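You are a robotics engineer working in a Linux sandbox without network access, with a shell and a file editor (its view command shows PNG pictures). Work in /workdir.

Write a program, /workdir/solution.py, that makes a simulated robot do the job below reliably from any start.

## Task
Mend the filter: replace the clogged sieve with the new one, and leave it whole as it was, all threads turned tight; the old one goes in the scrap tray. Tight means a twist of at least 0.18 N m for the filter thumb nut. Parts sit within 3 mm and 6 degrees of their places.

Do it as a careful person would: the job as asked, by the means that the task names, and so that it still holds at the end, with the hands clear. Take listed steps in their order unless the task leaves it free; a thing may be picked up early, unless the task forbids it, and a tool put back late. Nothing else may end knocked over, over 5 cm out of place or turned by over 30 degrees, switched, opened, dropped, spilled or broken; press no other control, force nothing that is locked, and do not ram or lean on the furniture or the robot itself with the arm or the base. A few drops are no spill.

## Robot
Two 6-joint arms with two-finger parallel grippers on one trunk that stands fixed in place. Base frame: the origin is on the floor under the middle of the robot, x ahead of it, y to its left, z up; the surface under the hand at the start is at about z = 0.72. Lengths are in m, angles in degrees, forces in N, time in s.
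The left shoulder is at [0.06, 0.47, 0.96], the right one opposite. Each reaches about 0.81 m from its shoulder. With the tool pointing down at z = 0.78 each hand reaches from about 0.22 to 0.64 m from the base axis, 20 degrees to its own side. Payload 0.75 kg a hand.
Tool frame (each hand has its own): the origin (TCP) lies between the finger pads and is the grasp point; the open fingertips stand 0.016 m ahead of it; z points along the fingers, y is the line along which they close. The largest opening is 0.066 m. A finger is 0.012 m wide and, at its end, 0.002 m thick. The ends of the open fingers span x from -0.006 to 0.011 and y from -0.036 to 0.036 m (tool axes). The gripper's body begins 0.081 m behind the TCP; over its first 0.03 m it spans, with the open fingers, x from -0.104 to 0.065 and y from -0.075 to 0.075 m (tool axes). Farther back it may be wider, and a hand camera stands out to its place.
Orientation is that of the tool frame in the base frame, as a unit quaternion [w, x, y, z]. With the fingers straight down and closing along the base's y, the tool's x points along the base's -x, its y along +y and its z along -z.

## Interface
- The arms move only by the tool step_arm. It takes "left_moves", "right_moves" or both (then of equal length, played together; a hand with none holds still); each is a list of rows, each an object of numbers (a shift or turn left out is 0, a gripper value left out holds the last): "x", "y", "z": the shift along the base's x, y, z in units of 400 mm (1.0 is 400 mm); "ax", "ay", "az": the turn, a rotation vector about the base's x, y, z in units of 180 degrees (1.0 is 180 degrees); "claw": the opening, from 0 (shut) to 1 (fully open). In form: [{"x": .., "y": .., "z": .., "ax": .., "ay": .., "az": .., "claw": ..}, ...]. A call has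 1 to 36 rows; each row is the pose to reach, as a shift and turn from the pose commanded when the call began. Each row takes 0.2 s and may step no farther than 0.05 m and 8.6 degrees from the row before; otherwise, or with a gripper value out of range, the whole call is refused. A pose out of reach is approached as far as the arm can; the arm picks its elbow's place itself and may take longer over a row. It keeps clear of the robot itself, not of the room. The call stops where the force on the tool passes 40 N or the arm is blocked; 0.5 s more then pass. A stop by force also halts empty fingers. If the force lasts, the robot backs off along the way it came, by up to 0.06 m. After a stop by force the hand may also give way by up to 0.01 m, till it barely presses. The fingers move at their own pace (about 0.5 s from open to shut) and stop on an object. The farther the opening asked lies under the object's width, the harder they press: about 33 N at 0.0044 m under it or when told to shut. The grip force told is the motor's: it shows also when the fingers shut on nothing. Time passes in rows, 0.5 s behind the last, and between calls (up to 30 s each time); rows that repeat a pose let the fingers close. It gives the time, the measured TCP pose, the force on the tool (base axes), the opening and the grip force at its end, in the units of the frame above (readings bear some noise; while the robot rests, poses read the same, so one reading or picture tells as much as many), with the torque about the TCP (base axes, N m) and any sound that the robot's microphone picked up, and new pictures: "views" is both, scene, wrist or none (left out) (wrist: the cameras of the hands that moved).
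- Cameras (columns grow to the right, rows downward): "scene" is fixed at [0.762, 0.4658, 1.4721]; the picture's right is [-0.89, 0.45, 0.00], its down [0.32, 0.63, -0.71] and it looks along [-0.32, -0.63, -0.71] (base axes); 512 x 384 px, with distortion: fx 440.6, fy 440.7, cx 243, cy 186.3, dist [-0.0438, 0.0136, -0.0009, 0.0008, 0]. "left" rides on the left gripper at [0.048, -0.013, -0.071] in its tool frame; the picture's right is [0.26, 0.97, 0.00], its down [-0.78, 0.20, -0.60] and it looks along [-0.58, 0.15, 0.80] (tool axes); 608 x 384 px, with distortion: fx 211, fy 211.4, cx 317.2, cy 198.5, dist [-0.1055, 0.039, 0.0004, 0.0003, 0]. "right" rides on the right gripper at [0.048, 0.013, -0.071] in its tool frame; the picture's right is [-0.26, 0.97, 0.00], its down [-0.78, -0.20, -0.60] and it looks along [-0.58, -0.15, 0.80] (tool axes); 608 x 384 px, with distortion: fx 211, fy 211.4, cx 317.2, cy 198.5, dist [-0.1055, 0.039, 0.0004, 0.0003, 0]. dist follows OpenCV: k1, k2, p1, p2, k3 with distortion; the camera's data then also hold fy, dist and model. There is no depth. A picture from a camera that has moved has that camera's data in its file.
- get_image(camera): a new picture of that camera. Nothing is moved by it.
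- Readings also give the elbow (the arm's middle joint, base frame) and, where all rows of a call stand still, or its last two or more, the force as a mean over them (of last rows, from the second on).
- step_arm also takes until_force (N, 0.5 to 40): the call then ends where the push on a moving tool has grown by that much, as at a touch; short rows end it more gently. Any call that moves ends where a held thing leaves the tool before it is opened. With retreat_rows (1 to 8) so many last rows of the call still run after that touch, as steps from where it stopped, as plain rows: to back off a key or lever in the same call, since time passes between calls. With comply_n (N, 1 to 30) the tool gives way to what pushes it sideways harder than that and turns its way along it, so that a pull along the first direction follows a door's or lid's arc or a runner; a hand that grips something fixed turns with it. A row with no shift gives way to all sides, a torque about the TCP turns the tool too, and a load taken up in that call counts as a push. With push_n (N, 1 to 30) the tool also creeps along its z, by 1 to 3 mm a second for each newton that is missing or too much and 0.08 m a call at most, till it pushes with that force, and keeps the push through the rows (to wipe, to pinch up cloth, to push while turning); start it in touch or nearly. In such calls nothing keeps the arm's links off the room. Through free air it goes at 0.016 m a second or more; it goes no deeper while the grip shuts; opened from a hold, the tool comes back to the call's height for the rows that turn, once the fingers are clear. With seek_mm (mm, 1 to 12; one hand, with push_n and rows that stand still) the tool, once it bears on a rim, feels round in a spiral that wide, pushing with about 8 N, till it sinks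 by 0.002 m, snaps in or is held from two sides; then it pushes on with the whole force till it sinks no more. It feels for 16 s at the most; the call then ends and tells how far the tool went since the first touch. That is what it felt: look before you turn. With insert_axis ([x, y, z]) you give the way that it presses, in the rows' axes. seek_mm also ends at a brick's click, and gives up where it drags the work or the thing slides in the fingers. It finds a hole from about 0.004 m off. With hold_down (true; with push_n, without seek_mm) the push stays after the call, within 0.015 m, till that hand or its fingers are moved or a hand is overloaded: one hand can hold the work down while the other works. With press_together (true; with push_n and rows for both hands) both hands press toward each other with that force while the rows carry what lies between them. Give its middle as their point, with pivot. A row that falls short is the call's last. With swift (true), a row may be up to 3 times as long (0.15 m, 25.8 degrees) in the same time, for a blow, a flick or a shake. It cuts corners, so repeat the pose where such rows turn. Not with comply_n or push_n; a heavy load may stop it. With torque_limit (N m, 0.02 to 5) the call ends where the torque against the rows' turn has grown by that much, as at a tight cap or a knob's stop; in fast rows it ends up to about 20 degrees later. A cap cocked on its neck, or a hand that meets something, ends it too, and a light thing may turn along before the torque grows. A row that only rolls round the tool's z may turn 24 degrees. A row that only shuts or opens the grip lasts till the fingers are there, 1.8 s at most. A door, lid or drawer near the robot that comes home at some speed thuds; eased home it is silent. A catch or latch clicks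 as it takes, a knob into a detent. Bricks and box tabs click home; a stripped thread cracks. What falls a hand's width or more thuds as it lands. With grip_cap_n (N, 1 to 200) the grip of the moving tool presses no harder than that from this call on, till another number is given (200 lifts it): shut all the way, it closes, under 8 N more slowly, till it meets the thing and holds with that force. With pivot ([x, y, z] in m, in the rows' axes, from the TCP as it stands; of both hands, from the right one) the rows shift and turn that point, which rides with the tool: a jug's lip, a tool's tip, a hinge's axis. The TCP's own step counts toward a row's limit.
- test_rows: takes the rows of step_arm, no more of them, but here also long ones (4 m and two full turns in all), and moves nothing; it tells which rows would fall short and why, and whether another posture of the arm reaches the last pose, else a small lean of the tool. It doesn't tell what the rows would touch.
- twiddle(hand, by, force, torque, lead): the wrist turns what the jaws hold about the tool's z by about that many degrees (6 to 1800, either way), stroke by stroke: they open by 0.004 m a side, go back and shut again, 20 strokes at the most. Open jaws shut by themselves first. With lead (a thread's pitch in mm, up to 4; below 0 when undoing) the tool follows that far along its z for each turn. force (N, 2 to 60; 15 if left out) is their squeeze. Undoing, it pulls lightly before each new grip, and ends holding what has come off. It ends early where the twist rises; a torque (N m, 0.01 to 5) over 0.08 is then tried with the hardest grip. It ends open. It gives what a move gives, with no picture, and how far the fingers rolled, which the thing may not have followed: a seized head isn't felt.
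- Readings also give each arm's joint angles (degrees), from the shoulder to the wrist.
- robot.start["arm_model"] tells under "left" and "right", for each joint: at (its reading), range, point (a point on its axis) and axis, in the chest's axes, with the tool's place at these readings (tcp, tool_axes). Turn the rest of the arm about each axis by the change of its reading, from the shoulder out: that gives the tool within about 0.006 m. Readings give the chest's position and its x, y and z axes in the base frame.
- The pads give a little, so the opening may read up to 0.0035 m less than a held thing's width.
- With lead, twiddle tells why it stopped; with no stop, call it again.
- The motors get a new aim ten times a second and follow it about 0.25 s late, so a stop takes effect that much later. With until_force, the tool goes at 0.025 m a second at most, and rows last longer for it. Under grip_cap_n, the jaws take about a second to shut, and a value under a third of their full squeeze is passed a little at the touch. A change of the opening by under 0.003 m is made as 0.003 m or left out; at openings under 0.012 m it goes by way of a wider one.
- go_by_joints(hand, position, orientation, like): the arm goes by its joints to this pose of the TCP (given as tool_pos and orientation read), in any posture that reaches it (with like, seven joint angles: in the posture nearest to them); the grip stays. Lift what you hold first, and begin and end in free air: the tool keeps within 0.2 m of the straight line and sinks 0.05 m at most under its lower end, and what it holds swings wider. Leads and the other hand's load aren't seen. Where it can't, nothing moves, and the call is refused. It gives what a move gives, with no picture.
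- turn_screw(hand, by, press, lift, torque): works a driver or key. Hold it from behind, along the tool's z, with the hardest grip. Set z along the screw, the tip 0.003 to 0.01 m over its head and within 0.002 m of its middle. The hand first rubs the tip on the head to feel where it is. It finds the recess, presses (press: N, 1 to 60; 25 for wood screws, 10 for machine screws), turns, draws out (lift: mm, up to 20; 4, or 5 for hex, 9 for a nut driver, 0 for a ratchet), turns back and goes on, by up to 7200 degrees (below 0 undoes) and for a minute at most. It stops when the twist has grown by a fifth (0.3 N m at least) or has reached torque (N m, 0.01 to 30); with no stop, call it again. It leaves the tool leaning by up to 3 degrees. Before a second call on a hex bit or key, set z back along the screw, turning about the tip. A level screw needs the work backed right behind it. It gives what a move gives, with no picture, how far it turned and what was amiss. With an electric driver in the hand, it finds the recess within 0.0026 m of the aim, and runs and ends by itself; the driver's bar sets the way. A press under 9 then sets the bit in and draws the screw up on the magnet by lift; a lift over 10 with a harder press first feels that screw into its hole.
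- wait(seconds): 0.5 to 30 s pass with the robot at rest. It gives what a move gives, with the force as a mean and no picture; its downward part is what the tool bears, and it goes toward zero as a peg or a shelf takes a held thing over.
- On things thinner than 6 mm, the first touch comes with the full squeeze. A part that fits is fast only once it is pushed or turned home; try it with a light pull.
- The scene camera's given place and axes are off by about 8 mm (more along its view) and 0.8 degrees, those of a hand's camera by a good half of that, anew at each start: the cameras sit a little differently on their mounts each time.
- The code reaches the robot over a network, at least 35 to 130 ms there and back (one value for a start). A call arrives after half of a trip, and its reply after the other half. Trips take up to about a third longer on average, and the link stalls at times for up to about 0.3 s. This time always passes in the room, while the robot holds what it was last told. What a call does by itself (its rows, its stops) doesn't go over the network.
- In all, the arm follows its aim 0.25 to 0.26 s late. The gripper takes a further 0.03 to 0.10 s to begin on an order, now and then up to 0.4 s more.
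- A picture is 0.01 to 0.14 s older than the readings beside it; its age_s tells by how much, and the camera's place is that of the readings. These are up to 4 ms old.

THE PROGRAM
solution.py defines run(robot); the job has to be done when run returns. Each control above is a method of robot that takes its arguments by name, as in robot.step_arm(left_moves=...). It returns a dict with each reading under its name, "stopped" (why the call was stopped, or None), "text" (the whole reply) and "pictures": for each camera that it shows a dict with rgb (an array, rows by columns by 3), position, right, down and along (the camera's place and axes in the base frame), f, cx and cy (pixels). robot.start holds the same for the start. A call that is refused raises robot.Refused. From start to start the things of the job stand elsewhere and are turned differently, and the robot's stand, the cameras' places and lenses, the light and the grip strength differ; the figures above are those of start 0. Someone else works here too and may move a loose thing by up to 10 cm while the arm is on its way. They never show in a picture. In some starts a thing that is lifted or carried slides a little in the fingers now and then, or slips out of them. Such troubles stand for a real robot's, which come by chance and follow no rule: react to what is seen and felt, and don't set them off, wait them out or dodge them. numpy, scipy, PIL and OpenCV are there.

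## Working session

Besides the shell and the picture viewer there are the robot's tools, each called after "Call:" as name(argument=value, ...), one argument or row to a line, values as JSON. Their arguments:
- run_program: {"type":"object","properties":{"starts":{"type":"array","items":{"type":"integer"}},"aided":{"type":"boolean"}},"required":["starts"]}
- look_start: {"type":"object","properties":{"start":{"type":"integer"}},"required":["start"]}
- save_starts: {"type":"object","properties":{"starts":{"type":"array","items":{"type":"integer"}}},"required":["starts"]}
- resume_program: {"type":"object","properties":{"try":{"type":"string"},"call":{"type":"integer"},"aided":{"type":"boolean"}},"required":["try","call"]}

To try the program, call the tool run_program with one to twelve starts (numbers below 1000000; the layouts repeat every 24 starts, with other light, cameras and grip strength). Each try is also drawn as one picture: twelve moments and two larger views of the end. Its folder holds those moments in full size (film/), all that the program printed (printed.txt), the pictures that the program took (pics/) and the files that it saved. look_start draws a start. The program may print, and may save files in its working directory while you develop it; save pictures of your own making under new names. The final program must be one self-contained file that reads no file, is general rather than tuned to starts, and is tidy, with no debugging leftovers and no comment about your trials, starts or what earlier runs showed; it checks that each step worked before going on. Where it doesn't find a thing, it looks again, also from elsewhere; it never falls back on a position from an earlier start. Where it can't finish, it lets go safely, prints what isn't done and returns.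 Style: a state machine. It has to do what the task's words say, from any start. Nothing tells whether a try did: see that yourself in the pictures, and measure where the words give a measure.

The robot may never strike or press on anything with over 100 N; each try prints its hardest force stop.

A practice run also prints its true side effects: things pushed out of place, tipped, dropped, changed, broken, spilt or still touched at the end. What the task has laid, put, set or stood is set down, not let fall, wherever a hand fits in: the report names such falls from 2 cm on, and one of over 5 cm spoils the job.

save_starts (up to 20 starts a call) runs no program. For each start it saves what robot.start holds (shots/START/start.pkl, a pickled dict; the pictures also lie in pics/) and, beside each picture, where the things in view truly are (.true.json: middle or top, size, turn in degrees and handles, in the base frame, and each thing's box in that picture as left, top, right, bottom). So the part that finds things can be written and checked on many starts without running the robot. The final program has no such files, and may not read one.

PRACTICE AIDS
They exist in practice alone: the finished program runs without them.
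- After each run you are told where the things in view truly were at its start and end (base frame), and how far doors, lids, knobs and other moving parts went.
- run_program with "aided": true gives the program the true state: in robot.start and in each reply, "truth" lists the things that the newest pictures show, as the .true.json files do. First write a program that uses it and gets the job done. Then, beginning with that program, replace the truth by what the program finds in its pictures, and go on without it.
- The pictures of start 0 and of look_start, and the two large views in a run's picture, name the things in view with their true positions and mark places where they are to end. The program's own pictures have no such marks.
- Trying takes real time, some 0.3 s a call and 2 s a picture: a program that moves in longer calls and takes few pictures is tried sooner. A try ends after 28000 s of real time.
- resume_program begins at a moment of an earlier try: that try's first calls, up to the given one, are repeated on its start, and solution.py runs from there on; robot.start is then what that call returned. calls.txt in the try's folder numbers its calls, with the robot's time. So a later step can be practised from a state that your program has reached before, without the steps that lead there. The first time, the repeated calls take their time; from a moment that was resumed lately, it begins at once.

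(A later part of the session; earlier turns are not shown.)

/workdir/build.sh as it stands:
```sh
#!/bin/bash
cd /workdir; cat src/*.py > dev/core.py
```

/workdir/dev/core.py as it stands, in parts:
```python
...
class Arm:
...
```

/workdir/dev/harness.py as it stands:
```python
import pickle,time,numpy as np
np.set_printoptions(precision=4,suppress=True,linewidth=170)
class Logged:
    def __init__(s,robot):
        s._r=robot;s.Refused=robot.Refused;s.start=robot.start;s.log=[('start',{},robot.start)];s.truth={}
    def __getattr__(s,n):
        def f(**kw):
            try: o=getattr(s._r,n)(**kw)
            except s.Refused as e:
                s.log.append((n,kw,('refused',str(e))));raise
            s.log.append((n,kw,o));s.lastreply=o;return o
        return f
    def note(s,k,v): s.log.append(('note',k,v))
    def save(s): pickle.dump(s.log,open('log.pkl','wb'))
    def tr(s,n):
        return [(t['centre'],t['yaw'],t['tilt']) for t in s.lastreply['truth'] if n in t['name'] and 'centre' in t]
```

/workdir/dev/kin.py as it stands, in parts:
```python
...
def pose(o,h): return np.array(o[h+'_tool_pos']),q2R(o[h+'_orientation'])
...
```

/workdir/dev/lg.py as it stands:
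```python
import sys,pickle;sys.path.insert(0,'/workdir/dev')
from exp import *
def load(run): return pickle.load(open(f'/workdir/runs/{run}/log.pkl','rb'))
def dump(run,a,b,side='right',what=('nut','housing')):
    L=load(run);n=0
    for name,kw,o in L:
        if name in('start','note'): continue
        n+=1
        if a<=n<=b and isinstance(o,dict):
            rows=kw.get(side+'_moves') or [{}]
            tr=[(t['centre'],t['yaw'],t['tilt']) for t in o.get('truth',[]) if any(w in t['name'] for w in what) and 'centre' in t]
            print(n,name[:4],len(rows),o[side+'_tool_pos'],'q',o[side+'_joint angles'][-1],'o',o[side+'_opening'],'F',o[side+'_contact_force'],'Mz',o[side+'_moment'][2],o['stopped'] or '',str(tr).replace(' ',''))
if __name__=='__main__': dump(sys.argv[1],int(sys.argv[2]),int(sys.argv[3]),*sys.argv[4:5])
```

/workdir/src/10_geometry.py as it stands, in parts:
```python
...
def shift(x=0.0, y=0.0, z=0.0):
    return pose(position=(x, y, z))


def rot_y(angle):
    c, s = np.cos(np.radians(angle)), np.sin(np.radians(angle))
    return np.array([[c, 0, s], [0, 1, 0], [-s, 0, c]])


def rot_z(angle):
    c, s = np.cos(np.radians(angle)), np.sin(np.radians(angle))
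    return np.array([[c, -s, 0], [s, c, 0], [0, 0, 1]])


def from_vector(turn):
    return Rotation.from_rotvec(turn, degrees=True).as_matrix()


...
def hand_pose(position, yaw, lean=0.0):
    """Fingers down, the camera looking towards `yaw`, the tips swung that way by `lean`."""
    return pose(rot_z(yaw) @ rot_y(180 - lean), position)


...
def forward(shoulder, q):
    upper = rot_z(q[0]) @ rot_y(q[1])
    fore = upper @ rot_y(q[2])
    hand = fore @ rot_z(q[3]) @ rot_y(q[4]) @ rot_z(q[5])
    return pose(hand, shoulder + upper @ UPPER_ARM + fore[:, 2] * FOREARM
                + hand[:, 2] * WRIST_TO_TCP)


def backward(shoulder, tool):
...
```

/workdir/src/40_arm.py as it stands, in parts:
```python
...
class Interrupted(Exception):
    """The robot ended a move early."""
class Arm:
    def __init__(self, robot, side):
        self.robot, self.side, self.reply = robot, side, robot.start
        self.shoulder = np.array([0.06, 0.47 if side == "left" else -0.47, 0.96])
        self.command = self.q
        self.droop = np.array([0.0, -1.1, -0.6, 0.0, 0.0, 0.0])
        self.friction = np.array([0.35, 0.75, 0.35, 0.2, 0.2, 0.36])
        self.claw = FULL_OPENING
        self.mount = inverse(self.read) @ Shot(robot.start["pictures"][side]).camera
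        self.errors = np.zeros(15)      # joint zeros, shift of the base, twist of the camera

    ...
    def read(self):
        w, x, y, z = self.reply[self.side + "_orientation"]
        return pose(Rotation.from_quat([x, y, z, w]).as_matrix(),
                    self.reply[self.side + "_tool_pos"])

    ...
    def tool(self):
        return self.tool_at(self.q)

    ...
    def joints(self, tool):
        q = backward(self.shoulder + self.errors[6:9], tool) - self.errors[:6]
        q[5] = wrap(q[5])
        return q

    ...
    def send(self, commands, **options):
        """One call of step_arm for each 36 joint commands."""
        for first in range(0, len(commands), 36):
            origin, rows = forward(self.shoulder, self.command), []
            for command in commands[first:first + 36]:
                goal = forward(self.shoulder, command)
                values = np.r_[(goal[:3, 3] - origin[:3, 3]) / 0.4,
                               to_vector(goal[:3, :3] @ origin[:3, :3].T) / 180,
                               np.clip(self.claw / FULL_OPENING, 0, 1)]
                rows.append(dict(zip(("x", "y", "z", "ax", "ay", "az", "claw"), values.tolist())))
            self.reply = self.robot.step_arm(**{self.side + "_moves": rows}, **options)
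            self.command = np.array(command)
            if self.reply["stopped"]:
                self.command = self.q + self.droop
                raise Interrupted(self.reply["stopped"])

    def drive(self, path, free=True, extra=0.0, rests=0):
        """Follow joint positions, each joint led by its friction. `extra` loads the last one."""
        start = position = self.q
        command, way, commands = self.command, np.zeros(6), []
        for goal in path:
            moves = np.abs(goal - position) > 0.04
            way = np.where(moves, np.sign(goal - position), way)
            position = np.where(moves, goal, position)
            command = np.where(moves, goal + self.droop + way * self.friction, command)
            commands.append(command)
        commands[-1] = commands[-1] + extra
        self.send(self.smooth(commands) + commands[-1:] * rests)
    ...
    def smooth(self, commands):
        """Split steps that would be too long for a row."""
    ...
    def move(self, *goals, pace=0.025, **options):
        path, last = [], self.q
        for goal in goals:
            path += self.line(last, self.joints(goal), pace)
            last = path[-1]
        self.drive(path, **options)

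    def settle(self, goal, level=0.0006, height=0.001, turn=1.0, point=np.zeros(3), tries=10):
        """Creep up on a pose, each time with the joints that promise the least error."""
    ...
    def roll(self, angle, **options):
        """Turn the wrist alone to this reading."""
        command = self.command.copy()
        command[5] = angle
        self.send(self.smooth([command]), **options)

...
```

```bash
cd /workdir && sed -i "s/if a<=n<=b and isinstance(o,dict):/if a<=n<=b and isinstance(o,dict) and side+'_tool_pos' in o:/" dev/lg.py && python3 dev/lg.py 010_start13 24 72 | sed 's/,(\[0.41[0-9],-0.07[0-9],0.823\],-1[0-9.]*,0)//' | cut -c1-190
```

```text
24 step 1 [0.3409, -0.1605, 0.8346] q 165.1 o 0.044 F [-1.5, -2.5, 3.0] Mz -0.01  [([0.385,-0.124,0.78],-130.0,0),([0.339,-0.164,0.823],-130.0,0)]
25 step 1 [0.3401, -0.163, 0.8341] q 165.0 o 0.044 F [-1.0, -1.3, 2.4] Mz -0.05  [([0.385,-0.124,0.78],-130.0,0),([0.339,-0.164,0.823],-130.0,0)]
26 step 1 [0.341, -0.1607, 0.8349] q 165.1 o 0.044 F [4.7, 5.1, -4.3] Mz -0.01  [([0.385,-0.124,0.78],-130.0,0),([0.339,-0.164,0.823],-130.0,0)]
27 step 3 [0.3411, -0.1606, 0.8351] q 165.1 o 0.0262 F [6.1, 6.0, -0.5] Mz 0.09  [([0.385,-0.124,0.78],-130.0,0),([0.339,-0.164,0.823],-130.0,0)]
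28 step 3 [0.34, -0.1593, 0.8352] q 121.5 o 0.025 F [5.4, 6.3, -1.1] Mz -0.15  [([0.385,-0.124,0.78],-130.0,0),([0.339,-0.164,0.824],-95.0,0)]
29 step 3 [0.3385, -0.1609, 0.8354] q 56.3 o 0.025 F [4.4, 6.1, -0.4] Mz -0.1  [([0.385,-0.124,0.78],-130.0,0),([0.339,-0.164,0.824],-30.0,0)]
30 step 5 [0.3405, -0.1635, 0.8356] q -55.6 o 0.025 F [-4.0, -7.2, -1.6] Mz -0.06  [([0.385,-0.124,0.781],-130.0,0),([0.338,-0.163,0.824],79.0,0)]
31 step 5 [0.3418, -0.1601, 0.8364] q -164.6 o 0.025 F [-3.9, -5.1, -0.5] Mz -0.11  [([0.385,-0.124,0.78],-130.0,0),([0.338,-0.163,0.825],-171.0,0)]
32 step 3 [0.3408, -0.1607, 0.8364] q -165.0 o 0.044 F [-2.3, -2.3, -2.5] Mz -0.04  [([0.385,-0.124,0.78],-130.0,0),([0.338,-0.163,0.824],-171.0,0)]
33 step 15 [0.3404, -0.1598, 0.8402] q 164.7 o 0.044 F [-4.9, -5.7, 0.3] Mz 0.09  [([0.385,-0.124,0.78],-130.0,0),([0.338,-0.163,0.824],-171.0,0)]
35 step 1 [0.3411, -0.16, 0.8348] q 165.1 o 0.044 F [-5.0, -6.8, 2.2] Mz 0.01  [([0.385,-0.124,0.78],-130.0,0),([0.338,-0.163,0.824],-171.0,0)]
36 step 1 [0.3414, -0.1603, 0.8345] q 165.3 o 0.044 F [1.0, 0.6, 0.5] Mz 0.07  [([0.385,-0.124,0.78],-130.0,0),([0.338,-0.163,0.824],-171.0,0)]
37 step 1 [0.34, -0.1619, 0.8348] q 165.3 o 0.044 F [0.9, -0.8, -5.3] Mz 0.1  [([0.385,-0.124,0.78],-130.0,0),([0.338,-0.163,0.824],-171.0,0)]
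38 step 1 [0.3413, -0.1589, 0.836] q 165.3 o 0.044 F [4.2, 4.1, -3.8] Mz 0.06  [([0.385,-0.124,0.78],-130.0,0),([0.338,-0.163,0.824],-171.0,0)]
39 step 1 [0.3429, -0.1594, 0.8365] q 165.7 o 0.044 F [6.5, 6.4, -2.9] Mz 0.08  [([0.385,-0.124,0.78],-130.0,0),([0.338,-0.163,0.824],-171.0,0)]
40 step 1 [0.3405, -0.1588, 0.8359] q 164.9 o 0.044 F [5.3, 6.0, -3.6] Mz -0.02  [([0.385,-0.124,0.78],-130.0,0),([0.338,-0.163,0.824],-171.0,0)]
41 step 1 [0.3407, -0.1605, 0.8355] q 165.5 o 0.044 F [5.6, 6.3, -2.2] Mz 0.05  [([0.385,-0.124,0.78],-130.0,0),([0.338,-0.163,0.824],-171.0,0)]
42 step 3 [0.3406, -0.1604, 0.8356] q 165.7 o 0.0265 F [3.9, 4.1, 0.3] Mz 0.08  [([0.385,-0.124,0.78],-130.0,0),([0.338,-0.163,0.824],-172.0,0)]
43 step 3 [0.3397, -0.16, 0.8356] q 122.0 o 0.0264 F [6.3, 7.7, 0.3] Mz -0.19  [([0.385,-0.124,0.78],-130.0,0),([0.338,-0.163,0.825],-128.0,0)]
44 step 3 [0.3387, -0.1605, 0.8359] q 56.7 o 0.026 F [3.6, 4.5, 0.5] Mz -0.1  [([0.385,-0.124,0.78],-130.0,0),([0.338,-0.163,0.825],-66.0,0)]
45 step 5 [0.3402, -0.1634, 0.8355] q -55.7 o 0.0253 F [1.8, -0.2, 0.0] Mz -0.05  [([0.385,-0.124,0.78],-130.0,0),([0.338,-0.163,0.825],40.0,0)]
46 step 5 [0.3398, -0.1619, 0.8363] q -164.7 o 0.0252 F [-3.0, -3.3, -2.1] Mz -0.13  [([0.383,-0.127,0.78],-130.0,0),([0.336,-0.166,0.826],148.0,0)]
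47 step 3 [0.3392, -0.1633, 0.8364] q -165.0 o 0.044 F [-0.6, -0.7, -1.8] Mz -0.14  [([0.383,-0.127,0.78],-130.0,0),([0.336,-0.166,0.826],148.0,0)]
48 step 15 [0.3392, -0.1629, 0.8399] q 165.0 o 0.044 F [-3.4, -6.0, 0.8] Mz 0.08  [([0.383,-0.127,0.78],-130.0,0),([0.336,-0.166,0.826],148.0,0)]
50 step 1 [0.3391, -0.1624, 0.8373] q 165.3 o 0.044 F [-4.1, -4.8, 2.2] Mz 0.09  [([0.383,-0.127,0.78],-130.0,0),([0.336,-0.166,0.826],148.0,0)]
51 step 1 [0.3377, -0.1625, 0.8366] q 165.4 o 0.044 F [-4.4, -4.9, 1.5] Mz 0.04  [([0.383,-0.127,0.78],-130.0,0),([0.336,-0.166,0.826],148.0,0)]
52 step 1 [0.3381, -0.1629, 0.8361] q 165.4 o 0.044 F [-2.5, -3.6, 3.0] Mz -0.03  [([0.383,-0.127,0.78],-130.0,0),([0.336,-0.166,0.826],148.0,0)]
53 step 3 [0.3382, -0.1631, 0.836] q 165.9 o 0.0269 F [-3.6, -4.4, 2.3] Mz 0.08  [([0.383,-0.127,0.78],-130.0,0),([0.336,-0.166,0.826],147.0,0)]
54 step 3 [0.3384, -0.1629, 0.8361] q 121.8 o 0.0269 F [-0.9, 1.5, 5.9] Mz -0.17  [([0.383,-0.127,0.78],-130.0,0),([0.336,-0.166,0.826],-168.0,0)]
55 step 3 [0.3381, -0.1628, 0.8364] q 56.6 o 0.0269 F [0.9, 2.0, 9.7] Mz -0.14  [([0.383,-0.127,0.78],-130.0,0),([0.336,-0.166,0.826],-103.0,0)]
56 step 5 [0.3379, -0.1633, 0.8364] q -55.7 o 0.0269 F [-6.0, -6.7, 2.2] Mz -0.05  [([0.383,-0.127,0.78],-130.0,0),([0.336,-0.166,0.826],7.0,0)]
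57 step 5 [0.3384, -0.1632, 0.8368] q -164.7 o 0.0269 F [-4.5, -5.3, 4.6] Mz -0.17  [([0.383,-0.127,0.78],-130.0,0),([0.336,-0.166,0.827],117.0,0)]
58 step 3 [0.3389, -0.1636, 0.8359] q -165.0 o 0.0439 F [-3.7, -3.4, 2.6] Mz -0.08  [([0.383,-0.127,0.78],-130.0,0),([0.336,-0.166,0.827],117.0,0)]
59 step 15 [0.3242, -0.1434, 0.8371] q 165.1 o 0.0427 F [-5.2, 5.2, 3.2] Mz 0.12  [([0.388,-0.134,0.784],-128.0,7),([0.421,-0.083,0.828],-128.0,7),([0.348,-0.178,0.831],119.0,7)]
61 step 1 [0.3246, -0.1491, 0.8387] q 165.1 o 0.043 F [4.1, 17.4, -4.0] Mz 0.29  [([0.387,-0.137,0.784],-125.0,7),([0.416,-0.085,0.828],-125.0,7),([0.349,-0.184,0.831],123.0,7)]
62 step 1 [0.325, -0.1501, 0.8387] q 165.1 o 0.0423 F [-8.7, 9.6, 5.8] Mz 0.2  [([0.386,-0.137,0.784],-124.0,7),([0.415,-0.085,0.828],-124.0,7),([0.349,-0.184,0.831],123.0,7)]
63 step 1 [0.3393, -0.1631, 0.8356] q 165.1 o 0.0437 F [-4.0, 1.8, 3.0] Mz -0.05  [([0.376,-0.139,0.781],-117.0,1),([0.394,-0.081,0.824],-117.0,1),([0.34,-0.188,0.827],75.0,1)]
64 step 1 [0.3509, -0.1832, 0.8327] q 165.3 o 0.0439 F [5.9, 7.3, -4.1] Mz -0.02  [([0.375,-0.139,0.78],-117.0,0),([0.392,-0.08,0.823],-117.0,0),([0.339,-0.187,0.827],74.0,0)]
65 step 1 [0.3501, -0.1777, 0.8366] q 165.2 o 0.0439 F [4.6, 5.5, -4.2] Mz 0.1  [([0.375,-0.139,0.78],-117.0,0),([0.392,-0.08,0.823],-117.0,0),([0.339,-0.187,0.827],74.0,0)]
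66 step 1 [0.3426, -0.169, 0.8364] q 164.9 o 0.0439 F [3.6, 3.9, -2.9] Mz 0.03  [([0.375,-0.139,0.78],-117.0,0),([0.392,-0.08,0.823],-117.0,0),([0.339,-0.187,0.827],74.0,0)]
67 step 1 [0.3398, -0.1642, 0.8364] q 164.9 o 0.0439 F [4.0, 3.7, -3.0] Mz -0.1  [([0.375,-0.139,0.78],-117.0,0),([0.392,-0.08,0.823],-117.0,0),([0.339,-0.187,0.827],74.0,0)]
68 step 1 [0.3371, -0.1639, 0.8365] q 164.1 o 0.0439 F [2.7, 3.1, -3.5] Mz -0.06  [([0.375,-0.139,0.78],-117.0,0),([0.392,-0.08,0.823],-117.0,0),([0.339,-0.187,0.827],74.0,0)]
69 step 1 [0.3381, -0.1643, 0.8365] q 163.9 o 0.0439 F [1.4, 1.6, -3.1] Mz -0.09  [([0.375,-0.139,0.78],-117.0,0),([0.392,-0.08,0.823],-117.0,0),([0.339,-0.187,0.827],74.0,0)]
70 step 1 [0.3377, -0.163, 0.8365] q 164.0 o 0.0439 F [1.7, 1.8, -2.4] Mz 0.05  [([0.375,-0.139,0.78],-117.0,0),([0.392,-0.08,0.823],-117.0,0),([0.339,-0.187,0.827],74.0,0)]
71 step 3 [0.3391, -0.1631, 0.8371] q 164.0 o 0.0 F [2.0, 1.4, -3.5] Mz 0.08  [([0.375,-0.139,0.78],-117.0,0),([0.392,-0.08,0.823],-117.0,0),([0.339,-0.187,0.827],89.0,0)]
72 step 36 [0.2303, -0.1347, 0.8767] q 45.7 o 0.0 F [2.7, 6.9, -2.4] Mz -0.12  [([0.375,-0.139,0.78],-117.0,0),([0.392,-0.08,0.823],-117.0,0),([0.339,-0.187,0.827],89.0,0)]
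```

```bash
cd /workdir && cp solution.py tmp/exp_disasm.py && cat > solution.py <<'EOF'
import sys;sys.path.insert(0,'/workdir/dev')
from exp import *
def run(robot):
  robot=Logged(robot)
  try:
    a=Arm(robot,'right');a.claw=.044
    a.move(hand_pose((.34,-.16,.93),48));a.roll(-160)
    for mode in (1,2,4,1,2,4):
        for k in range(2):
            a.settle(shift(z=.003*(-1)**k)@a.tool)
            for to in (165,-165):
                q0=a.q;p0=a.tool[:3,3];t0=a.reply['time_s']
                for x in np.linspace(a.command[5],to,mode+1)[1:]: a.roll(x)
                print(mode,to,(a.q-q0)[:5].round(2),((a.tool[:3,3]-p0)*1e3).round(1),'lag',(a.command-a.q).round(2),round(a.reply['time_s']-t0,1))
  finally: robot.save()
EOF
```

```text
(no output)
```

Call:
run_program(
  starts=[13],
  aided=true,
)

```text
start 13: the program ran to its end; ended at 168 s after 126 calls; force stops 0; side effects: none; picture: runs/011_start13/film.png
truly, at the start (base frame, m): filter housing middle [0.385, -0.124, 0.78], turned -130.0 degrees; new sieve middle [0.542, 0.103, 0.755], turned -132.0 degrees; baffle ring middle [0.377, -0.117, 0.775], turned -130.0 degrees; filter dome middle [0.377, -0.117, 0.782], turned -130.0 degrees; clamp bar middle [0.377, -0.117, 0.81], turned -130.0 degrees; filter thumb nut middle [0.415, -0.071, 0.823], turned -130.0 degrees; filter thumb nut middle [0.339, -0.164, 0.823], turned -130.0 degrees; scrap tray top [0.251, -0.247, 0.732], turned -132.0 degrees; filter service board middle [0.381, -0.074, 0.724], turned -132.0 degrees; scrap tray middle [0.251, -0.247, 0.74], turned -132.0 degrees; filter leaflet middle [0.616, -0.279, 0.853], turned -131.0 degrees
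truly, at the end (base frame, m): filter housing middle [0.385, -0.124, 0.78], turned -130.0 degrees; new sieve middle [0.542, 0.103, 0.755], turned -132.0 degrees; baffle ring middle [0.377, -0.117, 0.775], turned -130.0 degrees; filter dome middle [0.377, -0.117, 0.782], turned -130.0 degrees; clamp bar middle [0.377, -0.117, 0.81], turned -130.0 degrees; filter thumb nut middle [0.415, -0.071, 0.823], turned -130.0 degrees; filter thumb nut middle [0.339, -0.164, 0.823], turned -130.0 degrees; scrap tray top [0.251, -0.247, 0.732], turned -132.0 degrees; filter service board middle [0.381, -0.074, 0.724], turned -132.0 degrees; scrap tray middle [0.251, -0.247, 0.74], turned -132.0 degrees; filter leaflet middle [0.616, -0.279, 0.853], turned -131.0 degrees
1 165 [ 0.44 -1.36  0.32 -0.94 -0.01] [-0.9 -0.8  8.4] lag [-0.07 -0.89  1.14  0.74 -2.56  0.24] 3.6
1 -165 [-0.33  0.03 -0.04  0.71  0.12] [-0.1 -0.2  0. ] lag [ 0.26 -0.92  1.19  0.04 -2.68 -0.82] 3.5
1 165 [ 0.27 -0.94  0.16 -0.38 -0.46] [0.1 1.2 6.1] lag [-0.03 -0.87  0.96  0.49 -2.38  0.24] 3.6
1 -165 [-0.33  0.09 -0.32  0.66  0.35] [0.4 0.1 0.9] lag [ 0.3  -0.97  1.27 -0.17 -2.73 -0.73] 3.6
2 165 [ 0.18 -1.39  0.36 -0.55 -0.28] [-0.1 -0.9  8.4] lag [-0.   -0.93  1.01  0.75 -2.34  0.27] 4.4
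2 -165 [-0.29 -0.01 -0.13  0.77  0.25] [-0.5  0.1  0.7] lag [ 0.29 -0.91  1.14 -0.01 -2.59 -0.46] 4.4
2 165 [ 0.53 -1.34  0.64 -0.87 -0.53] [-1.6 -0.3  6.6] lag [-0.28 -0.95  1.12  0.78 -2.28 -0.17] 4.5
2 -165 [-0.6   0.14 -0.14  0.95  0.25] [ 0.8 -1.  -0.4] lag [ 0.32 -1.09  1.26 -0.16 -2.53 -0.44] 4.4
4 165 [ 0.52 -1.38  0.13 -0.87 -0.11] [-1.   0.2  9.4] lag [-0.23 -1.1   1.32  0.76 -2.7   0.32] 5.5
4 -165 [-0.57 -0.16  0.16  0.94 -0.04] [ 0.3 -1.2  0.3] lag [ 0.34 -0.94  1.16 -0.18 -2.66 -0.49] 5.6
4 165 [ 0.44 -0.11  1.02 -0.44 -0.57] [-3.2 -1.  -4.5] lag [-0.22 -0.73  0.58  0.6  -2.11  0.25] 5.6
4 -165 [-0.57  0.37 -0.84  0.84  0.71] [2.1 0.3 1.6] lag [ 0.36 -1.1   1.42 -0.24 -2.82 -0.3 ] 5.5
1 165 [ 0.41 -0.97  0.46 -0.34  0.12] [-3.3 -0.9  4.5] lag [-0.15 -0.93  1.13  0.45 -2.53  0.09] 3.6
1 -165 [-0.53  0.17 -0.15  0.65  0.18] [ 1.3 -1.  -0.5] lag [ 0.37 -1.1   1.28 -0.19 -2.71 -0.59] 3.6
1 165 [ 0.58 -1.49  0.46 -0.8  -0.03] [-2.8 -0.9  8.3] lag [-0.27 -0.81  0.92  0.64 -2.34  0.27] 3.5
1 -165 [-0.53  0.26 -0.44  0.77  0.33] [ 1.6 -0.1  0.4] lag [ 0.26 -1.07  1.36 -0.12 -2.66 -0.62] 3.6
2 165 [ 0.37 -1.16  0.09 -0.63  0.08] [-1.3 -0.6  7.8] lag [-0.11 -1.1   1.31  0.6  -2.69  0.1 ] 4.7
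2 -165 [-0.46 -0.08  0.13  0.62 -0.14] [ 0.8 -0.9 -0.1] lag [ 0.35 -1.02  1.18 -0.02 -2.54 -0.53] 4.3
2 165 [ 0.39 -0.05  0.61 -0.55  0.06] [-2.7 -1.6 -3. ] lag [-0.13 -0.88  1.19  0.51 -2.53  0.38] 4.3
2 -165 [-0.47  0.21 -0.16  0.71  0.19] [ 0.8 -0.5 -0.7] lag [ 0.33 -1.09  1.35 -0.21 -2.73 -0.45] 4.5
4 165 [ 0.4  -0.16  0.64 -0.49  0.02] [-2.9 -1.5 -2.3] lag [-0.16 -0.89  1.16  0.72 -2.56  0.38] 5.6
4 -165 [-0.53  0.16 -0.2   0.6   0.15] [ 1.6 -0.8 -0.1] lag [ 0.37 -1.05  1.36  0.12 -2.72 -0.55] 5.5
4 165 [ 0.5  -0.95  0.84 -0.68 -0.61] [-2.4 -0.8  2.3] lag [-0.19 -0.95  1.07  0.61 -2.47  0.2 ] 5.5
4 -165 [-0.6   0.   -0.07  0.9   0.26] [ 0.5 -1.2  0.3] lag [ 0.4  -0.96  1.15 -0.29 -2.73 -0.45] 5.6
```

```bash
cd /workdir && cat > tmp/c.py <<'EOF'
import sys;sys.path.insert(0,'/workdir/dev')
from lg import *
L=load(sys.argv[1]);side='right';sh=np.array([.06,-.47,.96])
def rd(o):
    w,x,y,z=o[side+'_orientation'];return pose(Rotation.from_quat([x,y,z,w]).as_matrix(),o[side+'_tool_pos'])
C0=rd(L[0][2]);print(backward(sh,C0))
for name,start in (('measured',C0),('straight',pose(rot_y(180),C0[:3,3]+(0,0,.008)))):
    C=start.copy();n=0;print(name,backward(sh,C)-backward(sh,C0))
    for nm,kw,o in L[1:]:
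        if nm!='step_arm' or side+'_moves' not in kw: continue
        r=kw[side+'_moves'][-1];C=pose(from_vector(np.array([r['ax'],r['ay'],r['az']])*180)@C[:3,:3],C[:3,3]+.4*np.array([r['x'],r['y'],r['z']]));n+=1
        if int(sys.argv[2])<=n<=int(sys.argv[3]): print(n,backward(sh,rd(o))[5].round(),(backward(sh,C)-backward(sh,rd(o))).round(2))
EOF
python3 tmp/c.py 011_start13 108 126; grep -n "commanded\|droop" dev/arm0.py dev/kin.py | head
```

```text
[16.1351 -5.2036 97.6864 -0.0436 88.6034 16.1366]
measured [0. 0. 0. 0. 0. 0.]
108 165.0 [-0.16 -0.89  1.16  0.72 -2.56  0.38]
109 84.0 [-0.21 -0.94  0.63  1.22 -0.74 -1.53]
110 1.0 [-0.19 -0.63 -0.06 -0.01  0.03 -0.53]
111 -83.0 [ 0.45 -0.61  0.17 -1.33 -1.23  0.63]
112 -164.0 [ 0.37 -1.05  1.36  0.12 -2.72 -0.55]
113 -165.0 [ 0.36 -1.09  1.43 -0.11 -2.69 -0.03]
114 -165.0 [ 0.32 -2.08  1.39 -0.17 -2.6   0.45]
115 -165.0 [ 0.33 -2.03  2.19 -0.1  -3.16  0.59]
116 -164.0 [ 0.37 -1.94  1.91  0.26 -2.66  0.31]
117 -165.0 [ 0.37 -1.88  1.9  -0.12 -2.88 -0.01]
118 -165.0 [ 0.31 -1.9   1.92 -0.07 -3.09  0.48]
119 -83.0 [ 0.32 -1.44  1.   -0.92 -1.38  1.67]
120 -0.0 [ 0.38 -0.58 -0.25 -0.32  0.29  0.95]
121 83.0 [-0.18 -0.53 -0.26  1.22 -0.44 -0.3 ]
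122 165.0 [-0.19 -0.95  1.07  0.61 -2.47  0.2 ]
123 84.0 [-0.21 -0.96  0.61  1.33 -0.75 -1.44]
124 0.0 [-0.11 -0.43 -0.38 -0.18  0.38 -0.43]
125 -83.0 [ 0.22 -0.36 -0.17 -1.05 -1.1   0.16]
126 -165.0 [ 0.4  -0.96  1.15 -0.29 -2.73 -0.45]
straight [-0.0266 -0.757  -0.7027  0.0436  0.3735 -0.028 ]
108 165.0 [ 0.15 -0.62 -0.82  0.06  0.06  0.89]
109 84.0 [ 0.3  -1.53 -0.11  0.12  0.14 -0.68]
110 1.0 [-0.37 -1.57 -0.31  0.38  0.19 -0.83]
111 -83.0 [-0.11 -0.78 -1.17 -0.15  0.51 -0.28]
112 -164.0 [ 0.4  -0.67 -0.78  0.05  0.13 -0.49]
113 -165.0 [ 0.39 -0.73 -0.68 -0.18  0.15  0.03]
114 -165.0 [ 0.35 -1.68 -0.77 -0.23  0.24  0.5 ]
115 -165.0 [ 0.35 -1.65  0.06 -0.14 -0.32  0.62]
116 -164.0 [ 0.39 -1.57 -0.22  0.21  0.19  0.35]
117 -165.0 [ 0.4  -1.51 -0.23 -0.19 -0.04  0.05]
118 -165.0 [ 0.33 -1.53 -0.21 -0.12 -0.24  0.52]
119 -83.0 [-0.24 -1.62 -0.33  0.29  0.34  0.73]
120 -0.0 [ 0.2  -1.53 -0.49  0.07  0.45  0.64]
121 83.0 [ 0.34 -1.13 -1.01  0.11  0.44  0.58]
122 165.0 [ 0.12 -0.69 -0.9  -0.06  0.15  0.72]
123 84.0 [ 0.31 -1.55 -0.13  0.22  0.12 -0.56]
124 0.0 [-0.29 -1.37 -0.63  0.21  0.54 -0.74]
125 -83.0 [-0.34 -0.53 -1.51  0.15  0.64 -0.78]
126 -165.0 [ 0.44 -0.59 -0.98 -0.36  0.12 -0.4 ]
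```

```bash
cd /workdir && python3 - <<'EOF'
import re
s=open('src/40_arm.py').read()
s=s.replace('''            if self.reply["stopped"]:
                self.command = self.q + self.droop
                raise Interrupted(self.reply["stopped"])
''','''            if self.reply["stopped"]:
                reason = self.reply["stopped"]
                self.anchor()
                raise Interrupted(reason)

    def anchor(self):
        """Command the present pose outright, so that later rows start from a known one."""
        command = self.q + self.droop
        goal = forward(self.shoulder, command)
        x, y, z, w = Rotation.from_matrix(goal[:3, :3]).as_quat().tolist()
        self.reply = self.robot.go_by_joints(
            hand=self.side, position=goal[:3, 3].tolist(), orientation=[w, x, y, z],
            like=self.reply[self.side + "_joint angles"])
        self.command = command
''')
s=s.replace("[0.0, -1.1, -0.6, 0.0, 0.0, 0.0]","[0.0, -1.1, -0.6, 0.0, 0.2, 0.0]")
open('src/40_arm.py','w').write(s)
EOF
./build.sh; cat > solution.py <<'EOF'
import sys;sys.path.insert(0,'/workdir/dev')
from exp import *
def run(robot):
  robot=Logged(robot)
  try:
    a=Arm(robot,'right');a.claw=.044;q0=a.q;a.anchor();print(a.reply['text'][:400]);print(a.q-q0)
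    for p in ((.34,-.16,.93),(.47,-.06,.93)):
      a.move(hand_pose(p,48));a.roll(-160)
      for mode in (1,4):
        for k in range(2):
            n=len(robot.log);e=a.settle(shift(z=.003*(-1)**k)@a.tool);print('settle',round(e,2),len(robot.log)-n,a.droop.round(2),a.friction.round(2))
            for to in (165,-165):
                t0=a.reply['time_s'];q0=a.q;p0=a.tool[:3,3];P=[]
                for x in np.linspace(a.command[5],to,mode+1)[1:]: a.roll(x);P.append((a.tool[:3,3]-p0)*1e3)
                print(mode,to,(a.q-q0)[:5].round(2),np.round(P,1).tolist(),'lag',(a.command-a.q).round(2))
      q0=a.q;t0=a.reply['time_s'];a.anchor();print('anchor',a.q-q0,a.reply['time_s']-t0)
  finally: robot.save()
EOF
```

```text
(no output)
```

Call:
run_program(
  starts=[13],
  aided=true,
)

```text
start 13: the program crashed; ended at 14 s after 13 calls; force stops 0; side effects: none; picture: runs/012_start13/film.png
truly, at the start (base frame, m): filter housing middle [0.385, -0.124, 0.78], turned -130.0 degrees; new sieve middle [0.542, 0.103, 0.755], turned -132.0 degrees; baffle ring middle [0.377, -0.117, 0.775], turned -130.0 degrees; filter dome middle [0.377, -0.117, 0.782], turned -130.0 degrees; clamp bar middle [0.377, -0.117, 0.81], turned -130.0 degrees; filter thumb nut middle [0.415, -0.071, 0.823], turned -130.0 degrees; filter thumb nut middle [0.339, -0.164, 0.823], turned -130.0 degrees; scrap tray top [0.251, -0.247, 0.732], turned -132.0 degrees; filter service board middle [0.381, -0.074, 0.724], turned -132.0 degrees; scrap tray middle [0.251, -0.247, 0.74], turned -132.0 degrees; filter leaflet middle [0.616, -0.279, 0.853], turned -131.0 degrees
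truly, at the end (base frame, m): filter housing middle [0.385, -0.124, 0.78], turned -130.0 degrees; new sieve middle [0.542, 0.103, 0.755], turned -132.0 degrees; baffle ring middle [0.377, -0.117, 0.775], turned -130.0 degrees; filter dome middle [0.377, -0.117, 0.782], turned -130.0 degrees; clamp bar middle [0.377, -0.117, 0.81], turned -130.0 degrees; filter thumb nut middle [0.415, -0.071, 0.823], turned -130.0 degrees; filter thumb nut middle [0.339, -0.164, 0.823], turned -130.0 degrees; scrap tray top [0.251, -0.247, 0.732], turned -132.0 degrees; filter service board middle [0.381, -0.074, 0.724], turned -132.0 degrees; scrap tray middle [0.251, -0.247, 0.74], turned -132.0 degrees; filter leaflet middle [0.616, -0.279, 0.853], turned -131.0 degrees
time_s: 0.8
left_tool_pos: [0.2873, -0.0166, 0.9552]
left_orientation: [-0.007, 0.003, 1.0, 0.01]
left_contact_force: [-0.8, 1.1, 0.0]
left_moment: [-0.06, -0.12, 0.03]
left_opening: 0.066
left_grip_force: 0.0
left_joint angles: [64.9, 41.1, 0.0, 47.4, 0.2, 93.0, 64.6]
left_elbow: [0.1629, 0.2508, 1.147]
right_tool_pos: [0.3748, -0.3794, 1.0515]
right_orientation: [-0.01, 0.0, 1.0, -0.005]
right_c
[ 0.0614  0.038  -0.0586 -0.187   0.1945  0.0673]
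settle 1.0 8 [-0.04 -0.88 -0.41 -0.14 -0.03  0.15] [0.34 0.7  0.32 0.12 0.16 0.24]
Traceback (most recent call last):
  File "solution.py", line 14, in run
    for x in np.linspace(a.command[5],to,mode+1)[1:]: a.roll(x);P.append((a.tool[:3,3]-p0)*1e3)
                                                      ~~~~~~^^^
  File "/workdir/dev/core.py", line 628, in roll
    self.send(self.smooth([command]), **options)
    ~~~~~~~~~^^^^^^^^^^^^^^^^^^^^^^^^^^^^^^^^^^^
  File "/workdir/dev/core.py", line 539, in send
    self.anchor()
    ~~~~~~~~~~~^^
  File "/workdir/dev/core.py", line 547, in anchor
    self.reply = self.robot.go_by_joints(
                 ~~~~~~~~~~~~~~~~~~~~~~~^
  File "/workdir/dev/harness.py", line 8, in f
    try: o=getattr(s._r,n)(**kw)
           ~~~~~~~~~~~~~~~^^^^^^
Refused: it found no way there; nothing moved
```

```bash
cd /workdir && python3 - <<'EOF'
import sys;sys.path.insert(0,'/workdir/dev')
from lg import *
L=load('012_start13')
for n,kw,o in L[-5:]:
    if isinstance(o,dict): print(n,o['right_tool_pos'],o['right_joint angles'],o['left_tool_pos'],o['stopped'])
    else: print(n,kw,o)
print(L[-2][2]['text'][-700:])
EOF
```

```text
step_arm [0.3406, -0.1556, 0.9333] [48.1, 15.2, 0.0, 94.4, 0.2, 69.7, -160.0] [0.29, -0.0142, 0.955] None
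step_arm [0.341, -0.156, 0.9333] [48.1, 15.3, 0.0, 94.4, 0.0, 69.7, -159.6] [0.2899, -0.0143, 0.955] None
step_arm [0.3414, -0.156, 0.9333] [48.1, 15.3, 0.0, 94.4, 0.0, 69.6, -159.6] [0.2899, -0.0143, 0.955] None
step_arm [0.3162, -0.1398, 0.9338] [52.1, 15.2, 0.0, 94.3, 0.1, 70.9, -35.0] [0.3621, 0.028, 0.9517] stopped in row 8 (left hand): the arm was blocked (hand on the other arm); the commanded pose is now the measured one
go_by_joints {'hand': 'right', 'position': [0.3183798050173267, -0.13824908206454872, 0.942303318102525], 'orientation': [0.008556464517575304, -0.6874325937833001, 0.7261960412679467, 0.0015892029720732928], 'like': [52.1, 15.2, 0.0, 94.3, 0.1, 70.9, -35.0]} ('refused', 'it found no way there; nothing moved')
nt angles: [56.3, 41.3, 0.0, 47.7, -1.7, 93.1, 66.6]
left_elbow: [0.1949, 0.2681, 1.146]
right_tool_pos: [0.3162, -0.1398, 0.9338]
right_orientation: [-0.003, -0.688, 0.725, 0.001]
right_contact_force: [-0.9, -0.6, 0.6]
right_moment: [0.17, -0.02, -0.08]
right_opening: 0.044
right_grip_force: 0.0
right_joint angles: [52.1, 15.2, 0.0, 94.3, 0.1, 70.9, -35.0]
right_elbow: [0.1442, -0.3621, 1.2341]
right joints allow a turn about the tool's z of: [210.0, -140.0]
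chest position: [0.0001, 0.0001, 0.96]
chest axes: [[1.0, 0.0, 0.0], [0.0, 1.0, 0.0], [0.0, 0.0, 1.0]]
stops so far: 1
stopped in row 8 (left hand): the arm was blocked (hand on the other arm); the commanded pose is now the measured one
```

```bash
cd /workdir && sed -i "s/    a=Arm(robot,'right');a.claw=.044;q0=a.q;a.anchor();print(a.reply\['text'\]\[:400\]);print(a.q-q0)/    L=Arm(robot,'left');L.anchor();L.move(hand_pose((.35,.35,1.0),-20));a=Arm(robot,'right');a.claw=.044;a.anchor()/" solution.py && grep -n "anchor" solution.py
```

```text
6:    L=Arm(robot,'left');L.anchor();L.move(hand_pose((.35,.35,1.0),-20));a=Arm(robot,'right');a.claw=.044;a.anchor()
16:      q0=a.q;t0=a.reply['time_s'];a.anchor();print('anchor',a.q-q0,a.reply['time_s']-t0)
```

Call:
run_program(
  starts=[13],
  aided=true,
)

```text
start 13: the program ran to its end; ended at 145 s after 111 calls; force stops 0; side effects: none; picture: runs/013_start13/film.png
truly, at the start (base frame, m): filter housing middle [0.385, -0.124, 0.78], turned -130.0 degrees; new sieve middle [0.542, 0.103, 0.755], turned -132.0 degrees; baffle ring middle [0.377, -0.117, 0.775], turned -130.0 degrees; filter dome middle [0.377, -0.117, 0.782], turned -130.0 degrees; clamp bar middle [0.377, -0.117, 0.81], turned -130.0 degrees; filter thumb nut middle [0.415, -0.071, 0.823], turned -130.0 degrees; filter thumb nut middle [0.339, -0.164, 0.823], turned -130.0 degrees; scrap tray top [0.251, -0.247, 0.732], turned -132.0 degrees; filter service board middle [0.381, -0.074, 0.724], turned -132.0 degrees; scrap tray middle [0.251, -0.247, 0.74], turned -132.0 degrees; filter leaflet middle [0.616, -0.279, 0.853], turned -131.0 degrees
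truly, at the end (base frame, m): filter housing middle [0.385, -0.124, 0.78], turned -130.0 degrees; new sieve middle [0.542, 0.103, 0.755], turned -132.0 degrees; baffle ring middle [0.377, -0.117, 0.775], turned -130.0 degrees; filter dome middle [0.377, -0.117, 0.782], turned -130.0 degrees; clamp bar middle [0.377, -0.117, 0.81], turned -130.0 degrees; filter thumb nut middle [0.415, -0.071, 0.823], turned -130.0 degrees; filter thumb nut middle [0.339, -0.164, 0.823], turned -130.0 degrees; scrap tray top [0.251, -0.247, 0.732], turned -132.0 degrees; filter service board middle [0.381, -0.074, 0.724], turned -132.0 degrees; filter leaflet middle [0.616, -0.279, 0.853], turned -131.0 degrees; scrap tray middle [0.251, -0.247, 0.74], turned -132.0 degrees
7  0.17 -0.01  0.2  -0.01] [[-0.9, 0.8, -1.2]] lag [-0.05 -0.53 -0.43  0.34 -0.    0.46]
1 -165 [-0.05  0.03  0.    0.16  0.15] [[-0.5, -0.3, -0.2]] lag [-0.   -0.56 -0.43  0.18 -0.16 -0.92]
settle 0.67 10 [-0.13 -0.79 -0.48  0.09  0.12 -0.02] [0.33 0.73 0.42 0.19 0.15 0.31]
4 165 [-0.04  0.48  0.14 -0.09 -0.02] [[-0.3, -1.2, -3.7], [-0.9, -2.2, -4.2], [-0.2, -1.2, -4.2], [-0.2, -1.1, -4.2]] lag [ 0.08 -0.51 -0.69 -0.05  0.23  0.52]
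4 -165 [ 0.05  0.12 -0.17 -0.05  0.34] [[-0.4, -0.5, -0.0], [0.0, -1.0, 0.2], [0.5, 0.2, 0.1], [-0.4, -0.1, -0.0]] lag [ 0.03 -0.63 -0.52 -0.   -0.11 -0.37]
settle 3.04 10 [-0.13 -1.12 -0.39  0.11  0.07 -0.17] [0.33 0.66 0.44 0.14 0.11 0.29]
4 165 [0.1  0.22 0.06 0.08 0.18] [[-0.4, -0.6, -1.7], [-0.4, -0.6, -1.8], [-0.8, -0.7, -1.9], [-1.5, -0.2, -1.9]] lag [-0.   -0.73 -0.26 -0.02 -0.05  0.65]
4 -165 [-0.07  0.04  0.04 -0.03 -0.04] [[0.0, -0.3, -0.2], [0.4, 0.2, -0.5], [0.6, -1.0, -0.5], [0.4, -0.5, -0.5]] lag [ 0.07 -0.78 -0.3   0.01 -0.01 -0.44]
anchor [ 0.0118 -0.0053  0.0287 -0.0035 -0.0245 -0.3166] 0.7999999999999972
settle 0.97 4 [ 0.13 -0.1  -3.34  0.24  1.14  0.02] [0.28 0.75 0.49 0.12 0.31 0.3 ]
1 165 [-0.04 -0.13  1.9   0.4  -1.18] [[-0.9, 0.4, -8.4]] lag [-0.02 -0.22 -3.32 -0.11  1.53  0.5 ]
1 -165 [ 0.01  1.56 -3.13 -0.31  1.85] [[0.7, -0.6, 0.2]] lag [-0.04 -1.78 -0.19  0.2  -0.32 -0.43]
settle 2.54 10 [ 0.13 -0.1  -1.61  0.24  0.66  0.06] [0.28 0.75 0.39 0.1  0.22 0.3 ]
1 165 [ 0.01  0.72 -1.    0.14  0.68] [[-0.7, 0.2, -2.1]] lag [-0.03 -0.74 -3.52  0.02  1.48  0.79]
1 -165 [ 0.01 -0.52  0.64 -0.24 -0.46] [[0.8, -0.3, 2.0]] lag [-0.03 -0.22 -4.16  0.27  1.94 -0.15]
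settle 2.83 10 [ 0.13 -0.1  -2.93  0.05  1.63  0.06] [0.28 0.75 0.31 0.1  0.1  0.3 ]
4 165 [-0.01  1.92 -4.29 -0.    2.23] [[0.2, -0.1, 1.2], [0.6, 0.4, 5.7], [-0.0, 0.1, -3.3], [1.1, 0.9, 2.5]] lag [-0.   -1.88  0.78 -0.   -0.66  0.23]
4 -165 [-0.   -1.1   1.83 -0.12 -1.05] [[-0.4, -0.6, -1.7], [-0.7, -0.8, -9.0], [-0.6, -0.6, -4.0], [0.3, -0.3, 1.8]] lag [-0.   -0.78 -1.06  0.12  0.39 -0.46]
settle 10.9 10 [ 0.13 -0.1  -2.08  0.21  1.69 -0.01] [0.28 0.75 0.23 0.15 0.1  0.31]
4 165 [ 0.04  0.26 -1.41 -0.08  1.25] [[0.8, 0.5, 11.2], [0.8, 0.9, 10.7], [0.0, 0.2, 5.5], [-0.7, -0.5, 4.6]] lag [-0.03 -0.46 -3.    0.14  1.13  0.77]
4 -165 [-0.04  0.99 -1.46 -0.06  0.59] [[1.3, 1.7, 4.0], [1.0, 1.3, -0.6], [1.0, 1.4, 4.3], [1.1, 0.2, -2.5]] lag [ 0.01 -1.45 -1.54  0.2   0.55 -0.63]
anchor [-0.0208  0.1309 -0.572   0.2445  1.0958 -0.3268] 0.8000000000000114
```

```bash
cd /workdir && cat > solution.py <<'EOF'
import sys;sys.path.insert(0,'/workdir/dev')
from exp import *
def run(robot):
  robot=Logged(robot);rng=np.random.default_rng(1);D=[]
  try:
    L=Arm(robot,'left');L.anchor();L.move(hand_pose((.3,.45,1.0),0));a=Arm(robot,'right');a.claw=.044;a.anchor()
    dr=np.array([0,-1.05,-.6,0,.2,0]);fr=np.array([.35,.75,.38,.2,.2,.36])
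    for r in (.33,.45,.55,.575,.585,.593):
      p=a.shoulder+r*rot_z(-10)[:,0];p[2]=.86
      g=hand_pose(p,-10);home=a.joints(g);a.send(a.smooth([home+dr]))
      for k in range(45):
        q0=a.q;c0=a.command.copy();step=rng.uniform(.02,.7,6)*np.where(rng.random(6)<.5+.4*np.clip(home-q0,-1,1),1,-1)*(rng.random(6)<.6)
        cmd=q0+step+dr+np.sign(step)*fr
        a.send([cmd]*(1+k%2));D.append((r,q0,c0,cmd,a.q,step,1+k%2))
      a.send([a.q+dr]);p0=a.tool[:3,3];q0=a.q;P=[]
      for to in (80,165,80,0,-80,-165,0): a.roll(to);P.append((a.tool[:3,3]-p0)*1e3)
      print(r,np.round(P,1).tolist(),(a.command-a.q).round(2))
  finally: pickle.dump(D,open('D.pkl','wb'))
EOF
```

```text
(no output)
```

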